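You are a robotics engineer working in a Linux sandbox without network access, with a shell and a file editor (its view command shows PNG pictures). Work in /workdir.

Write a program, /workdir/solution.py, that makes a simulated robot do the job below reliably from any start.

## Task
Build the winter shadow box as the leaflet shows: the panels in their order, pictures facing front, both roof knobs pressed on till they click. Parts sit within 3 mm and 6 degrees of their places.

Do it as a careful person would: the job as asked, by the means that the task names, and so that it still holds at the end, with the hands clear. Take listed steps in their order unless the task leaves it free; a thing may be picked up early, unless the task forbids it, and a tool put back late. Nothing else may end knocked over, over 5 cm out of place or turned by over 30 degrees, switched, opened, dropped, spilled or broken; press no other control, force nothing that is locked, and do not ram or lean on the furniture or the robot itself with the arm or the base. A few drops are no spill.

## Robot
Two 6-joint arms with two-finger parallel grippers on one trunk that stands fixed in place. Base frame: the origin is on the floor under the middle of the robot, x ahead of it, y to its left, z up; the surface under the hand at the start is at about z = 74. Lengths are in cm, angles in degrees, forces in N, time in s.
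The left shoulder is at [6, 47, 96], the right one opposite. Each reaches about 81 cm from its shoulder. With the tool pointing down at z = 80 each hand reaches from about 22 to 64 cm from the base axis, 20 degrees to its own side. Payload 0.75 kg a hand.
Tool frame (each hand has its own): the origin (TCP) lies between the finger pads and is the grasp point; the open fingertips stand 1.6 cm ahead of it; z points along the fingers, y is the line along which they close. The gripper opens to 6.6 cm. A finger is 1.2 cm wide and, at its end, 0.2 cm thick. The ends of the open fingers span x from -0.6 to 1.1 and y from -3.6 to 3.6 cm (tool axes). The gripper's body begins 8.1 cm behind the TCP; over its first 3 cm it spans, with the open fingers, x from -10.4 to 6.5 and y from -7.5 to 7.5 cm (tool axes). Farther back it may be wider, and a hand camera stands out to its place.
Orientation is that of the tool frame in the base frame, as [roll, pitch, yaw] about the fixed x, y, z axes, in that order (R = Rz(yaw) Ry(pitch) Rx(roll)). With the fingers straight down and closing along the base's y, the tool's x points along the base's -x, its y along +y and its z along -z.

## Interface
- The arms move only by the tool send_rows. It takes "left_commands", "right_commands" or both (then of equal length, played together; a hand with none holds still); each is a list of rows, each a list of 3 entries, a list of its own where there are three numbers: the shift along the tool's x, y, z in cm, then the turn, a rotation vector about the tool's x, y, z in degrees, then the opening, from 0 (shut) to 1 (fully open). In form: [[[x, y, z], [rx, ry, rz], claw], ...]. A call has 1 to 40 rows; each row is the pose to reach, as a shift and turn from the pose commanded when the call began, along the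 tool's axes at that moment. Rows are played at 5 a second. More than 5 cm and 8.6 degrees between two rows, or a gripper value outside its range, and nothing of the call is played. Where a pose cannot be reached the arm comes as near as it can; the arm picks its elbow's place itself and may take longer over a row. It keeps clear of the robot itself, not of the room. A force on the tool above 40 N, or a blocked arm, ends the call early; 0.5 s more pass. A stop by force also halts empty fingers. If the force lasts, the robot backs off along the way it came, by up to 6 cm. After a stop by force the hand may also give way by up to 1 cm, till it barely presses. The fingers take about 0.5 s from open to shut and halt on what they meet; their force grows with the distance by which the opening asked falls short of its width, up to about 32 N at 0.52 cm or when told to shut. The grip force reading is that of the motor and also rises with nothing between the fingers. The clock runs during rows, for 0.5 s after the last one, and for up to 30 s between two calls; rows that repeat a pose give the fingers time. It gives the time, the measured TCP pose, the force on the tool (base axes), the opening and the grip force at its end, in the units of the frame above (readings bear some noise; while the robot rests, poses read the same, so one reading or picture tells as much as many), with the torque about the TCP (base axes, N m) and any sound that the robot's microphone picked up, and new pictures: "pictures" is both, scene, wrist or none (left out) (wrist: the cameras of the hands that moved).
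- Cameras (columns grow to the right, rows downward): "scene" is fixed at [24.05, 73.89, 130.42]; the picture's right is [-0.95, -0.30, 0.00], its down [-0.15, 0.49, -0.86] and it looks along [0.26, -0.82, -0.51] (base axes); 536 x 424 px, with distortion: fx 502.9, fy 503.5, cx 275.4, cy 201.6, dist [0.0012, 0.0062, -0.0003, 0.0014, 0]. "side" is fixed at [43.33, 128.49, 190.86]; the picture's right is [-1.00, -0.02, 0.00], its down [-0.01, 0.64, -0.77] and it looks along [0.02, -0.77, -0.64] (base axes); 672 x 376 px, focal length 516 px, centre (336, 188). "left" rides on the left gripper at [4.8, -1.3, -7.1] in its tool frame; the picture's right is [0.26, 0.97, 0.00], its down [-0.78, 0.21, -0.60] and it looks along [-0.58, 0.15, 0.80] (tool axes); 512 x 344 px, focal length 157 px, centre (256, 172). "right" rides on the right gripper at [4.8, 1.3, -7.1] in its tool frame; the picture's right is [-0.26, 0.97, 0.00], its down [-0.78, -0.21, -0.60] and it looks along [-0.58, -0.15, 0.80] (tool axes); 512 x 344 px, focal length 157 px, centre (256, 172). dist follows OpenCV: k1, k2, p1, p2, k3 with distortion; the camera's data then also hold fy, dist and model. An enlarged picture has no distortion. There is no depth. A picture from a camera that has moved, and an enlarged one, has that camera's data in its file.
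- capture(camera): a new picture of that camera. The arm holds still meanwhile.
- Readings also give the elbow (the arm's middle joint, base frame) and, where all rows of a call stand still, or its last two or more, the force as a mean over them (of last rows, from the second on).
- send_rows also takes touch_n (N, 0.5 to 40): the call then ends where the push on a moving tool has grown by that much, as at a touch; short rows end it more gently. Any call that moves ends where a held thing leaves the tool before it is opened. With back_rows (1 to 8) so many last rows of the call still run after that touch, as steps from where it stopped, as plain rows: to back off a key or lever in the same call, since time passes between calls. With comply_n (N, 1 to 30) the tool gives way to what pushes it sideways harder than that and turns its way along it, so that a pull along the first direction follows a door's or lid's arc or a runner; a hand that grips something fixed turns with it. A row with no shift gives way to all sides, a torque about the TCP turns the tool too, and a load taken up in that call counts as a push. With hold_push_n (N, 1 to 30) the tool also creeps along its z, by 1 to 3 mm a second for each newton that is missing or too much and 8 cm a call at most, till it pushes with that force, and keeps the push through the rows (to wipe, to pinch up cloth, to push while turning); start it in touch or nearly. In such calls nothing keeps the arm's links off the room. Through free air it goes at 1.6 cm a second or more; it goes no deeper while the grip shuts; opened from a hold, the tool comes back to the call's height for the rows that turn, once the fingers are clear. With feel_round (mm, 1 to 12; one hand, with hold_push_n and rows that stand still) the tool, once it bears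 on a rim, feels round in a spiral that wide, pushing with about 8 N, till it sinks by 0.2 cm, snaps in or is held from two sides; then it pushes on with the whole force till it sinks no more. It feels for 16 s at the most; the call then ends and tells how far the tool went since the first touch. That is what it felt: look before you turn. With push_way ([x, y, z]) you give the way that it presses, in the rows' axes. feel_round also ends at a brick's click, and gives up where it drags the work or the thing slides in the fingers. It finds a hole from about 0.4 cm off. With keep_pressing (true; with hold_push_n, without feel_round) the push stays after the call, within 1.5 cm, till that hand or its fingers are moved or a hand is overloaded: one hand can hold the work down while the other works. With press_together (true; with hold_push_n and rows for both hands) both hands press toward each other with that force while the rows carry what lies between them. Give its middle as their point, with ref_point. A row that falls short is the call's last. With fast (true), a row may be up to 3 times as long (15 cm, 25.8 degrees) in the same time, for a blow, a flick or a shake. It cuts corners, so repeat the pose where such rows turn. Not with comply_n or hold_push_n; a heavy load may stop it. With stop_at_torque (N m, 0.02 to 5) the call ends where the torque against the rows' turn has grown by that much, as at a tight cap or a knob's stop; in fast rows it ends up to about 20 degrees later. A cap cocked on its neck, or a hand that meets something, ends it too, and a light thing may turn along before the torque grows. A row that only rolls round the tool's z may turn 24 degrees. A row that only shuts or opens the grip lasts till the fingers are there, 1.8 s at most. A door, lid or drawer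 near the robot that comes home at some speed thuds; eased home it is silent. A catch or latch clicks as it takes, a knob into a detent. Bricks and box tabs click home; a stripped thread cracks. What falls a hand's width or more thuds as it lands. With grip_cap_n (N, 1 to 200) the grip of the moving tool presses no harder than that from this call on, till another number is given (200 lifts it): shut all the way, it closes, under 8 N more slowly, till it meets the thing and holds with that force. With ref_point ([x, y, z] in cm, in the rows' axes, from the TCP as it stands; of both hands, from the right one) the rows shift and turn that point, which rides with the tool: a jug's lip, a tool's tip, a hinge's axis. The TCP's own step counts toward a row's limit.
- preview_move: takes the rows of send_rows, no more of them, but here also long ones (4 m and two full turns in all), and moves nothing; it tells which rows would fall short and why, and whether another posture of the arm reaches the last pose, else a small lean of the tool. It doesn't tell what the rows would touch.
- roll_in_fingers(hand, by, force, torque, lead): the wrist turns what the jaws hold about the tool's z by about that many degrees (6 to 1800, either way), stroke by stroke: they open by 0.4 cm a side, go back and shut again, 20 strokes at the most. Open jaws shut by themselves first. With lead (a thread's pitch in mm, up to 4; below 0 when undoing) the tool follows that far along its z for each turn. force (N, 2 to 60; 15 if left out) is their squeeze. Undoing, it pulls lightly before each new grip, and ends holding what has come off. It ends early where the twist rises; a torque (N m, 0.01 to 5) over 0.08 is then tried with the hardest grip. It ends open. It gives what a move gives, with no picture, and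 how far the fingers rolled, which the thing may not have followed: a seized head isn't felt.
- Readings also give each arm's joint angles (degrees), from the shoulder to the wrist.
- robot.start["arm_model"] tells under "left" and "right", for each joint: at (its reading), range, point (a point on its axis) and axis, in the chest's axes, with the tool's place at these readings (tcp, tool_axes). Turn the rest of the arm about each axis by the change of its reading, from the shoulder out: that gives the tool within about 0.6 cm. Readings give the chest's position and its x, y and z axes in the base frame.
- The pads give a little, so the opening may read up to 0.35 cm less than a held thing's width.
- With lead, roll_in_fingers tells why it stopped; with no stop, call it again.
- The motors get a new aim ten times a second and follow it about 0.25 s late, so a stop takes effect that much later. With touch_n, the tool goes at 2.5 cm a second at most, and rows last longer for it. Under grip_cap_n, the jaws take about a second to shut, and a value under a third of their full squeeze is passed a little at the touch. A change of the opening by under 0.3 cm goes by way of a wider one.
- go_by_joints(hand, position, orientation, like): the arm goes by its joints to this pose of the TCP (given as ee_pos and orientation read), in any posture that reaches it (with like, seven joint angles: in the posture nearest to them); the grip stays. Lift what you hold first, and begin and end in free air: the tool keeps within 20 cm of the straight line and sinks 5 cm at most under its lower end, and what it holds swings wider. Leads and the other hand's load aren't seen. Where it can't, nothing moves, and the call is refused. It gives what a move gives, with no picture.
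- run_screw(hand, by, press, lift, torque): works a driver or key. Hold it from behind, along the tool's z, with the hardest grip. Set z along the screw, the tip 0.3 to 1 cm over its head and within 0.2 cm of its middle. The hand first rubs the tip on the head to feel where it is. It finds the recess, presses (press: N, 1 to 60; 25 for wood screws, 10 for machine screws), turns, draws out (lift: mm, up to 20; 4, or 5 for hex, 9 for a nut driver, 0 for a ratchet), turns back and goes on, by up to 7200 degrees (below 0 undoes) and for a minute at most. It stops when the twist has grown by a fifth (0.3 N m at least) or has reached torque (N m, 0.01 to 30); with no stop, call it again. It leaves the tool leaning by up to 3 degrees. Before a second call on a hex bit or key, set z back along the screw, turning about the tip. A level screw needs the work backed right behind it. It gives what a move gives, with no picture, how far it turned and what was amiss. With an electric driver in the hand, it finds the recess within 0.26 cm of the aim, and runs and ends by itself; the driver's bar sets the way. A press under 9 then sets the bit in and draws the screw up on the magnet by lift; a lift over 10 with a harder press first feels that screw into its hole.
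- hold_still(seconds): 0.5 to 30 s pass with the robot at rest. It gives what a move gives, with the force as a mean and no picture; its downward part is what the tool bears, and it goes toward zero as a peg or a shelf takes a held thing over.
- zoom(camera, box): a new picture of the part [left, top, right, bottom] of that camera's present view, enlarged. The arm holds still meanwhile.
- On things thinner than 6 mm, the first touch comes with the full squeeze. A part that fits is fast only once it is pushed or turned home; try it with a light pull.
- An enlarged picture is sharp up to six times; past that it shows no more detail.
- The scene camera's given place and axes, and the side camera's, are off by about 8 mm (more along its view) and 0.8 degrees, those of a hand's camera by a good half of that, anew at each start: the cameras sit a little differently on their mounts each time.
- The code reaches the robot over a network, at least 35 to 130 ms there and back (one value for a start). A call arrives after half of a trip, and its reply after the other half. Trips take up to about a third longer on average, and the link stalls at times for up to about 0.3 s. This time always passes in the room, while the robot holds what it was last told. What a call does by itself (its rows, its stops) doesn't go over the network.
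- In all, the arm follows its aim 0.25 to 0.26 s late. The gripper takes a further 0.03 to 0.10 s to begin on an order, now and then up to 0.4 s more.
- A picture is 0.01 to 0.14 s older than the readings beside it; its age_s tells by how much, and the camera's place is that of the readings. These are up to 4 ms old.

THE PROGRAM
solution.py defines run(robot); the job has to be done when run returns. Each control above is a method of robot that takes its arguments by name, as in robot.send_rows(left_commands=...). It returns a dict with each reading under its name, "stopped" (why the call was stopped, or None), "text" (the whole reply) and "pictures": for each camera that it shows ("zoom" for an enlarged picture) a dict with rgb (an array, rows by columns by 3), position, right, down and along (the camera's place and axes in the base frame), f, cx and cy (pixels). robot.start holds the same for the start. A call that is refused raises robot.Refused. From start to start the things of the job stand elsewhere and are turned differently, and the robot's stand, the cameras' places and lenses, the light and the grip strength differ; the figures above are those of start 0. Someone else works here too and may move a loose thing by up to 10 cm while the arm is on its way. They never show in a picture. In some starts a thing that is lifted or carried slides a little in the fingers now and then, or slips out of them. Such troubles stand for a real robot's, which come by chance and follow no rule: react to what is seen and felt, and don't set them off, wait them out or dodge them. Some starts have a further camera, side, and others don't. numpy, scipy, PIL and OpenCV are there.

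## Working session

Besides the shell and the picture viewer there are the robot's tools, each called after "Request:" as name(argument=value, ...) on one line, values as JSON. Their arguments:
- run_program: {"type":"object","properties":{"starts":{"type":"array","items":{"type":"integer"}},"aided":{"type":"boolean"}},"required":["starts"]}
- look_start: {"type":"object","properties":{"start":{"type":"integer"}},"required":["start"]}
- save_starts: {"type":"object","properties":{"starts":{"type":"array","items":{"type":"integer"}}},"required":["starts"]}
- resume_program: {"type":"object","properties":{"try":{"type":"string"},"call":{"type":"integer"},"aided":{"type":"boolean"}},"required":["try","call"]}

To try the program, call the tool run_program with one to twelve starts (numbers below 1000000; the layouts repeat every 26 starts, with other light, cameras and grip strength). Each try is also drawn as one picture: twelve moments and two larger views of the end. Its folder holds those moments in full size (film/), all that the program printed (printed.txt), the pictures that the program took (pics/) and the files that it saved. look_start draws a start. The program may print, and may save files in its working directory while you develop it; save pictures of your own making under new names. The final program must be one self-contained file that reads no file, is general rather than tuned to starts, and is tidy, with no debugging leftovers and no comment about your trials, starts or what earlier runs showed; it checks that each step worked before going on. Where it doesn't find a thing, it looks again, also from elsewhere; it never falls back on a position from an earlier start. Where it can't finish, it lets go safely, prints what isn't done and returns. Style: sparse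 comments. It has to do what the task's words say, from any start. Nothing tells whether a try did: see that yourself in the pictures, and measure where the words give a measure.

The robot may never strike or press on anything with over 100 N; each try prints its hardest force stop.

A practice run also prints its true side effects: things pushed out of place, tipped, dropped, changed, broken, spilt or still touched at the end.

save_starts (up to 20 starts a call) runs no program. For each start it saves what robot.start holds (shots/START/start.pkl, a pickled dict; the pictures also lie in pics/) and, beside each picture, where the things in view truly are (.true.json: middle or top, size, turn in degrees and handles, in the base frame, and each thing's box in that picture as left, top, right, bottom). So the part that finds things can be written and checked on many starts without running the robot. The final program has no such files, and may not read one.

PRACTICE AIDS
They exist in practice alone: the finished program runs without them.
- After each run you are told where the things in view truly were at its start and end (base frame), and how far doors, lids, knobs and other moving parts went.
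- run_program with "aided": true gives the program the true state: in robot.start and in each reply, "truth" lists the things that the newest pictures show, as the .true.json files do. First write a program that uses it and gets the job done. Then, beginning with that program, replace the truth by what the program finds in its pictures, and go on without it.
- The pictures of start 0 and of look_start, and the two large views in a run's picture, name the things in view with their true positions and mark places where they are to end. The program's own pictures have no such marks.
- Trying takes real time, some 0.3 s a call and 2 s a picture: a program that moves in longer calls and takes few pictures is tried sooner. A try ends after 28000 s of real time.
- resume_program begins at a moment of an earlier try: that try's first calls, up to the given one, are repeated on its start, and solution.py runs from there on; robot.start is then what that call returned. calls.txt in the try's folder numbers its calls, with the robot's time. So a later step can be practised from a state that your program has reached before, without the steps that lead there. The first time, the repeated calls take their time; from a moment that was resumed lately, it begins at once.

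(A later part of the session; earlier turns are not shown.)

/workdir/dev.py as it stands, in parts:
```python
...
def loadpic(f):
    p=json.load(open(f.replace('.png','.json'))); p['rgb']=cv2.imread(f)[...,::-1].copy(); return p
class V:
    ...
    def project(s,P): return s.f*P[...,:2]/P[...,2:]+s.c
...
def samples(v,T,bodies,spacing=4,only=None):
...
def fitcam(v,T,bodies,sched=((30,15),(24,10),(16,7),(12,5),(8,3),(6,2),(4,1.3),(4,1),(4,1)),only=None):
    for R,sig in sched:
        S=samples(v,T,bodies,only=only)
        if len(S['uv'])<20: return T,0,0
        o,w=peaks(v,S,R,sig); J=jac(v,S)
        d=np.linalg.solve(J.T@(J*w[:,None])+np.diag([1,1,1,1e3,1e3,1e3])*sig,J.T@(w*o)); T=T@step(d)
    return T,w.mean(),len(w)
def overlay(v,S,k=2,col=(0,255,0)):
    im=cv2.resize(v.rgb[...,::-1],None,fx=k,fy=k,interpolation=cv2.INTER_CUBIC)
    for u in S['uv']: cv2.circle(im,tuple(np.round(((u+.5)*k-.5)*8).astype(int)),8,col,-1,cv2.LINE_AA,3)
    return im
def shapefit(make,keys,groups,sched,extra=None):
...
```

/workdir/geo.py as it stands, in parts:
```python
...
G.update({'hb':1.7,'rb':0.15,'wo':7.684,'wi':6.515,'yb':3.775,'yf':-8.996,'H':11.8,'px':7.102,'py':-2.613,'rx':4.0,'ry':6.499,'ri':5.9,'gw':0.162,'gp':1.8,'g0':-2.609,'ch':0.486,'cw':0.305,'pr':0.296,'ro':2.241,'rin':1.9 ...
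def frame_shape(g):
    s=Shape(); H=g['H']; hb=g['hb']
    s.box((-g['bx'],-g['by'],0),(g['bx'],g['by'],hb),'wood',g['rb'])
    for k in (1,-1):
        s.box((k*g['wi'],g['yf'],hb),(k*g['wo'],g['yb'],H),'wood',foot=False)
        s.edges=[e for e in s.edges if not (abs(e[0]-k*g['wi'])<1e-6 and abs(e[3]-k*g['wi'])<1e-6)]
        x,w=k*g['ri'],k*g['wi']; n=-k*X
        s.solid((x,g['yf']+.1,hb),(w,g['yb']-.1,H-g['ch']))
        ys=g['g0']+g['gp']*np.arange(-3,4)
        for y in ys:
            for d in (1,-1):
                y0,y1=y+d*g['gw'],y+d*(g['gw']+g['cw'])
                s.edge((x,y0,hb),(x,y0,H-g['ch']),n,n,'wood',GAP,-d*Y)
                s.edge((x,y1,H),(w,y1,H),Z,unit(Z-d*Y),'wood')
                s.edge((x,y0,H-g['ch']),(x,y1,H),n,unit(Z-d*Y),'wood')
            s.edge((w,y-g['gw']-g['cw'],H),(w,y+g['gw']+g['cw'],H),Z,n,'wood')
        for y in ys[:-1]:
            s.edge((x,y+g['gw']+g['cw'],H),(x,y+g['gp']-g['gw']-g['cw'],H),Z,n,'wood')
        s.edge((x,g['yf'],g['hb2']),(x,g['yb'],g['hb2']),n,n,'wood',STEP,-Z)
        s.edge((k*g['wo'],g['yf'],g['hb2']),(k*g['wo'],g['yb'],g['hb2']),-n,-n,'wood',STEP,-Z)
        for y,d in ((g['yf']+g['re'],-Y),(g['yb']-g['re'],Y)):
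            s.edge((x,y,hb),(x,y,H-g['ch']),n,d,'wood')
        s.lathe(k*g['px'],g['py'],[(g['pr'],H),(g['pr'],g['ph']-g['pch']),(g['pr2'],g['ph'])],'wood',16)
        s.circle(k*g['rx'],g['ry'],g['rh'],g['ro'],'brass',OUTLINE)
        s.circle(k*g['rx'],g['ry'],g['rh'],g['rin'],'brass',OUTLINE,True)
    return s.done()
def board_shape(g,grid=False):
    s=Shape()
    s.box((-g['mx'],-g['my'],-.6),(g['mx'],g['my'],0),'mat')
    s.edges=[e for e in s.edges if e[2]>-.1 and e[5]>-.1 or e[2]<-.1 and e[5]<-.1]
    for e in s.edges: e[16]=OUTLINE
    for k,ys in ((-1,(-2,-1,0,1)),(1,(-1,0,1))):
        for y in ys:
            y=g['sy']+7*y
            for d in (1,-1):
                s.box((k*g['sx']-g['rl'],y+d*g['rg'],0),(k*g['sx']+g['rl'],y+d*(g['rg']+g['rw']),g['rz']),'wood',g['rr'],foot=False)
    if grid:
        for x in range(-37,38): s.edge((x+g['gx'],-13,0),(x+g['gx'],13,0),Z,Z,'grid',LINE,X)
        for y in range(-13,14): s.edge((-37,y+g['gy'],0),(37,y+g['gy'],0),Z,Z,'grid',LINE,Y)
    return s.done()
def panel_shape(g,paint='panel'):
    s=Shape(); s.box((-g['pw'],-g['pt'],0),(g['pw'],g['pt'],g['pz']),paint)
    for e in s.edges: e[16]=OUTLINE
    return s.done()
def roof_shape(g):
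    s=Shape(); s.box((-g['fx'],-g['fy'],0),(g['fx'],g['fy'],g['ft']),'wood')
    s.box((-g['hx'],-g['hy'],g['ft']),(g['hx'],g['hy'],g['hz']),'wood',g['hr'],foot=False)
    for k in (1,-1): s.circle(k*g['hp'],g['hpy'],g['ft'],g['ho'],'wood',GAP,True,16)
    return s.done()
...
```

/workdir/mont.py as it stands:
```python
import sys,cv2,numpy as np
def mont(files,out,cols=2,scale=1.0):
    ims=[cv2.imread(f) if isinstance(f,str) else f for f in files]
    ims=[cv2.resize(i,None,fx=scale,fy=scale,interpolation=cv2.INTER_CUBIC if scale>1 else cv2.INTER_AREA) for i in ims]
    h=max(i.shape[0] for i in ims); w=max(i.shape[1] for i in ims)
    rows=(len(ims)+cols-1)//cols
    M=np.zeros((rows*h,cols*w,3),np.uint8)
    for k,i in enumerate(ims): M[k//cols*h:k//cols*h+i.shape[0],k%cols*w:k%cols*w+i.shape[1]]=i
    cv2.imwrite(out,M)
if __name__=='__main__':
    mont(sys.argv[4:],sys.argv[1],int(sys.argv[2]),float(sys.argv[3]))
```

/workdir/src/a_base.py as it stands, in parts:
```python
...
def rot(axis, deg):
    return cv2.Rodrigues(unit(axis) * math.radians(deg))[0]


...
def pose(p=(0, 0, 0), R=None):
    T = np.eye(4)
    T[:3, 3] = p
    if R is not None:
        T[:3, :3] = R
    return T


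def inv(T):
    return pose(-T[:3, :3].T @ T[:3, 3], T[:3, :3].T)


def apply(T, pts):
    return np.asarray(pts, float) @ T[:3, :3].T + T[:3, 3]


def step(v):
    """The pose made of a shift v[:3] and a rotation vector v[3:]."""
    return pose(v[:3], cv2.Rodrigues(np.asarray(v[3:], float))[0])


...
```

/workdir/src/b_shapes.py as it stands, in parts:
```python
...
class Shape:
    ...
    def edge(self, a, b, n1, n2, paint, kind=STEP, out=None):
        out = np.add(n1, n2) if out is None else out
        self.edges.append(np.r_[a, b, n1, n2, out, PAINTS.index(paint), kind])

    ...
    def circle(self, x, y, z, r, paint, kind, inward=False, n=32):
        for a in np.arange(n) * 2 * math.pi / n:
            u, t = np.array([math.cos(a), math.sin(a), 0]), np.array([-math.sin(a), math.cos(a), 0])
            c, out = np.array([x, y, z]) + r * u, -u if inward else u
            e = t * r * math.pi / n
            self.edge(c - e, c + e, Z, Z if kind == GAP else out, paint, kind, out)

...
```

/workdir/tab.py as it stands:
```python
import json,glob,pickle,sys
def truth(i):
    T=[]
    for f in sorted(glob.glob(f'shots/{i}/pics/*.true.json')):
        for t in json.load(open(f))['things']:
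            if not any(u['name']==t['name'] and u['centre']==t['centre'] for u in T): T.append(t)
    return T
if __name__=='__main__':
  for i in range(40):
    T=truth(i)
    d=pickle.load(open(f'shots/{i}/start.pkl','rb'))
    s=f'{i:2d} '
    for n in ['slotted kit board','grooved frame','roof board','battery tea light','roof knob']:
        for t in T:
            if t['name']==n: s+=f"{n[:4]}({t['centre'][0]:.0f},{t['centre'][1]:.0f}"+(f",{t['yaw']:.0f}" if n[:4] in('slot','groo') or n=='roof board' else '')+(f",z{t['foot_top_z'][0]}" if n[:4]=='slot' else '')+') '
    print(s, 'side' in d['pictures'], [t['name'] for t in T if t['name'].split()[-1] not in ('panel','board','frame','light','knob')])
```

View /workdir/v/a.png

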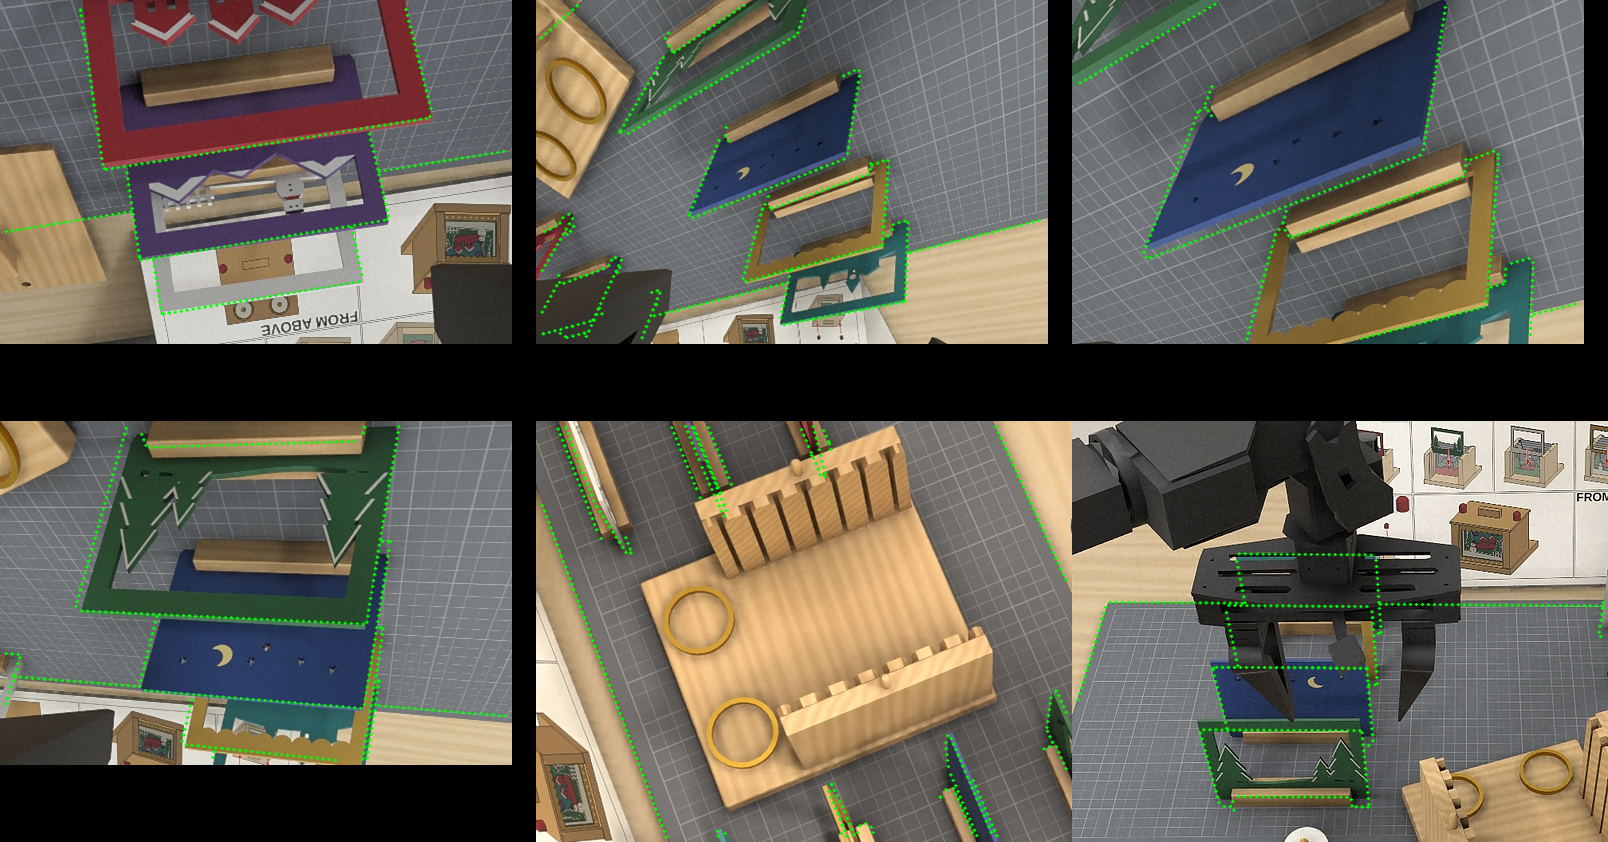

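```bash
cd /workdir
cat > t4.py <<'E'
exec(open('dev.py').read())
Ts=pickle.load(open('v/bd.pkl','rb'))
def rect(v,T,z,x0,x1,y0,y1,k):
    xs,ys=np.meshgrid(np.arange(x0,x1,1/k),np.arange(y1,y0,-1/k)); P=apply(inv(T),np.dstack([xs,ys,xs*0+z])); uv=v.project(P).astype(np.float32)
    return cv2.remap(v.rgb[...,::-1].copy(),uv[...,0],uv[...,1],cv2.INTER_CUBIC)
out=[]
for f,T in ((f'runs/007_start19/pics/032_zoom.png',Ts[1]),('runs/005_start13/pics/001_zoom.png',Ts[4]),('runs/005_start19/pics/005_zoom.png',Ts[5])):
    im=rect(V(loadpic(f)),T,0,-40,20,-17,17,14)
    for x in range(-40,20,5):
        for y in range(-15,16,5): cv2.circle(im,((x+40)*14,(17-y)*14),2,(0,0,255),-1)
    out.append(im)
mont(out,'v/a.png',2,1)
E
python3 t4.py
```

```text
(no output)
```

View /workdir/v/a.png

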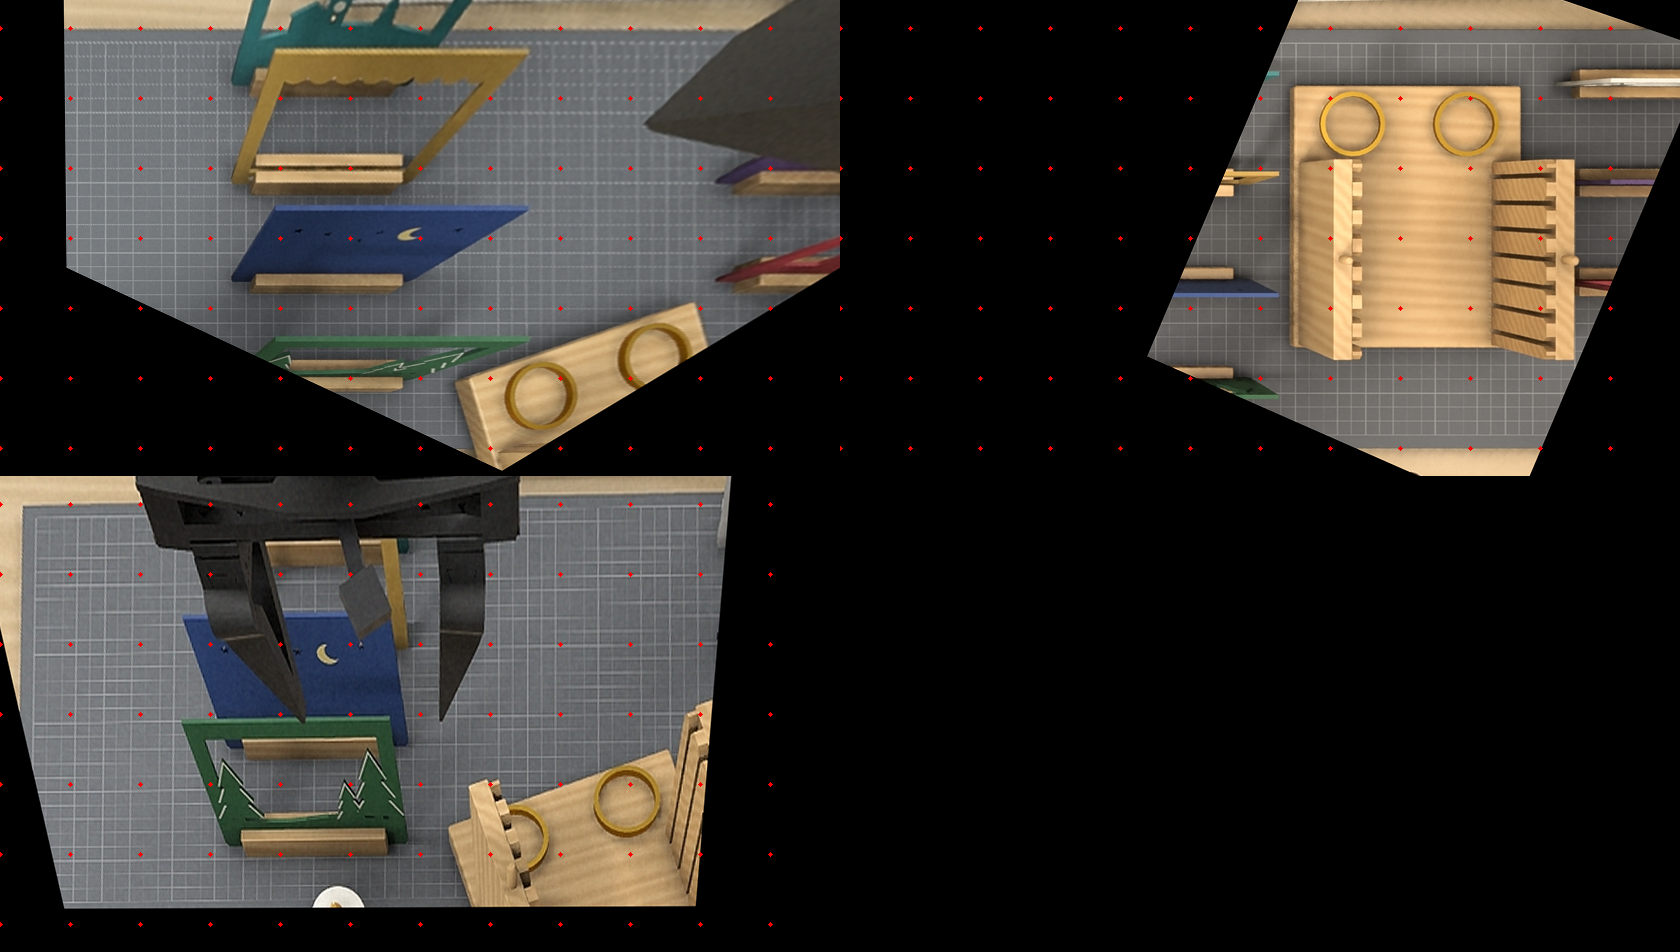

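```bash
cd /workdir; python3 - <<'E'
s=open('geo.py').read()
s=s.replace("def frame_shape","G.update({'hb':1.6,'hb2':1.6,'rb':0.12,'wo':7.7,'wi':6.5,'yb':3.8,'yf':-9.0,'H':11.72,'px':7.1,'py':-2.6,'rx':4.0,'ry':6.5,'ri':5.9,'gw':0.165,'gp':1.8,'g0':-2.6,'ch':0.5,'cw':0.3,'pr':0.3,'ro':2.25,'rin':1.93,'rh':2.1,'pch':.2,'pr2':.18,'ph':13.4,'gx':.5,'gs':1,'gt':1})\ndef frame_shape",1)
s=s.replace("range(-37,38): s.edge((x+g['gx'],-13,0),(x+g['gx'],13,0)","range(-38,38): s.edge((x*g['gs']+g['gx'],-14,0),(x*g['gs']+g['gx'],14,0)").replace("range(-13,14): s.edge((-37,y+g['gy'],0),(37,y+g['gy'],0)","range(-14,15): s.edge((-37,y*g['gt']+g['gy'],0),(37,y*g['gt']+g['gy'],0)")
open('geo.py','w').write(s)
E
cat > t3.py <<'E'
exec(open('dev.py').read())
Ts=pickle.load(open('v/bd.pkl','rb'))
pn=panel_shape(G); fr=frame_shape(G)
B=pose((55.5,-2,74.6),rot(Z,-90))
def pan(x,y,t): return (pn,pose((x,y,5),rot(X,t))@pose((0,0,-5)))
others=[pan(-17.2,-10,0),pan(-17.2,-3.2,2),pan(-17.2,4.2,-3),pan(-17.2,11,0),pan(17.2,-3,0),pan(17.2,4,0),pan(17.2,10.8,2)]
f19=(fr,inv(B)@pose((38.8,-4.6,81.1),rot(Z,-71))@pose((0,0,-6.75))); f13=(fr,pose((0,1.6,0)))
fs=[f'runs/007_start19/pics/{i:03d}_zoom.png' for i in (18,32,33,36)]+['runs/005_start13/pics/001_zoom.png']
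groups=[[T,[V(loadpic(f))],others+[f13 if '13/' in f else f19]] for f,T in zip(fs,Ts)]
groups[2][0]=groups[1][0].copy()
for g in groups: g[0]=fitcam(g[1][0],g[0],[(board_shape(G),np.eye(4))]+g[2],((8,3),(6,2),(6,2),(4,1.3)))[0]
mk=lambda g:board_shape(g,True)
shapefit(board_shape,'rl rg rw rz'.split(),groups,[(6,2)]*4)
shapefit(mk,'rl rg rw rz'.split(),groups,[(6,2)]*4)
shapefit(mk,'rl rg rw rz rr sx sy gx gy gt'.split(),groups,[(6,2)]*4+[(4,1.3)]*5+[(4,1)]*4)
bd=mk(G)
ims=[overlay(g[1][0],samples(g[1][0],g[0],[(bd,np.eye(4))]+g[2],9),2) for g in groups[2:4]]
rng=np.random.default_rng(0)
def init(f,sh,Bo,n=40):
    v=V(loadpic(f)); best=None
    for t in range(n):
        T0=inv(Bo)@v.T@step(np.r_[0,0,0,rng.normal(size=3)*(.04 if '007' in f else .008)]*(t>0))
        T,q,m=fitcam(v,T0,[(sh,np.eye(4))],((40,20),(24,10),(16,7),(12,5),(8,3),(6,2),(4,1.3)))
        if best is None or q*min(m,200)>best[1]*min(best[2],200): best=(T,q,m)
    print(f,best[1:]); return [best[0],[v]]
rf=roof_shape(G); c=pose((0,0,-1.15))
gs=[init('runs/007_start19/pics/014_zoom.png',rf,pose((70.3,-37.3,75.7),rot(Z,-3))@c),init('runs/005_start13/pics/002_zoom.png',rf,pose((64.9,-42,75.7),rot(Z,170))@c),init('runs/005_start24/pics/002_zoom.png',rf,pose((62.6,-47.6,75.6),rot(Z,-171))@c),init('runs/005_start8/pics/002_zoom.png',rf,pose((66.4,-42.3,75.7),rot(Z,-64))@c)]
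shapefit(roof_shape,'ft hx hy hr ho hp hpy hz'.split(),gs,[(10,4)]*3+[(6,2)]*4+[(4,1.3)]*5+[(4,1)]*4)
rf=roof_shape(G)
ims+=[overlay(g[1][0],samples(g[1][0],g[0],[(rf,np.eye(4))],5),2) for g in gs[:3:2]]
mont(ims,'v/a.png',2,.75)
E
python3 t3.py
```

```text
{'rl': 4.972, 'rg': 0.242, 'rw': 0.863, 'rz': 1.834}
[0.64 0.83 0.96 0.57 0.93]
{'rl': 4.938, 'rg': 0.214, 'rw': 0.804, 'rz': 1.778}
[0.53 0.73 0.84 0.55 0.81]
{'rl': 5.77, 'rg': 0.175, 'rw': 0.904, 'rz': 3.618, 'rr': 2.667, 'sx': 16.868, 'sy': 3.974, 'gx': 0.98, 'gy': -0.036, 'gt': 1.0}
[0.42 0.69 0.78 0.65 0.75]
runs/007_start19/pics/014_zoom.png (np.float64(0.9072704949039058), 333)
runs/005_start13/pics/002_zoom.png (np.float64(0.8737265509669006), 557)
runs/005_start24/pics/002_zoom.png (np.float64(0.6736383341205366), 452)
runs/005_start8/pics/002_zoom.png (np.float64(0.6739033807555375), 415)
{'ft': 0.442, 'hx': 2.845, 'hy': 0.803, 'hr': 0.614, 'ho': 0.371, 'hp': 7.102, 'hpy': 0.002, 'hz': 2.459}
[0.93 0.91 0.77 0.66]
```

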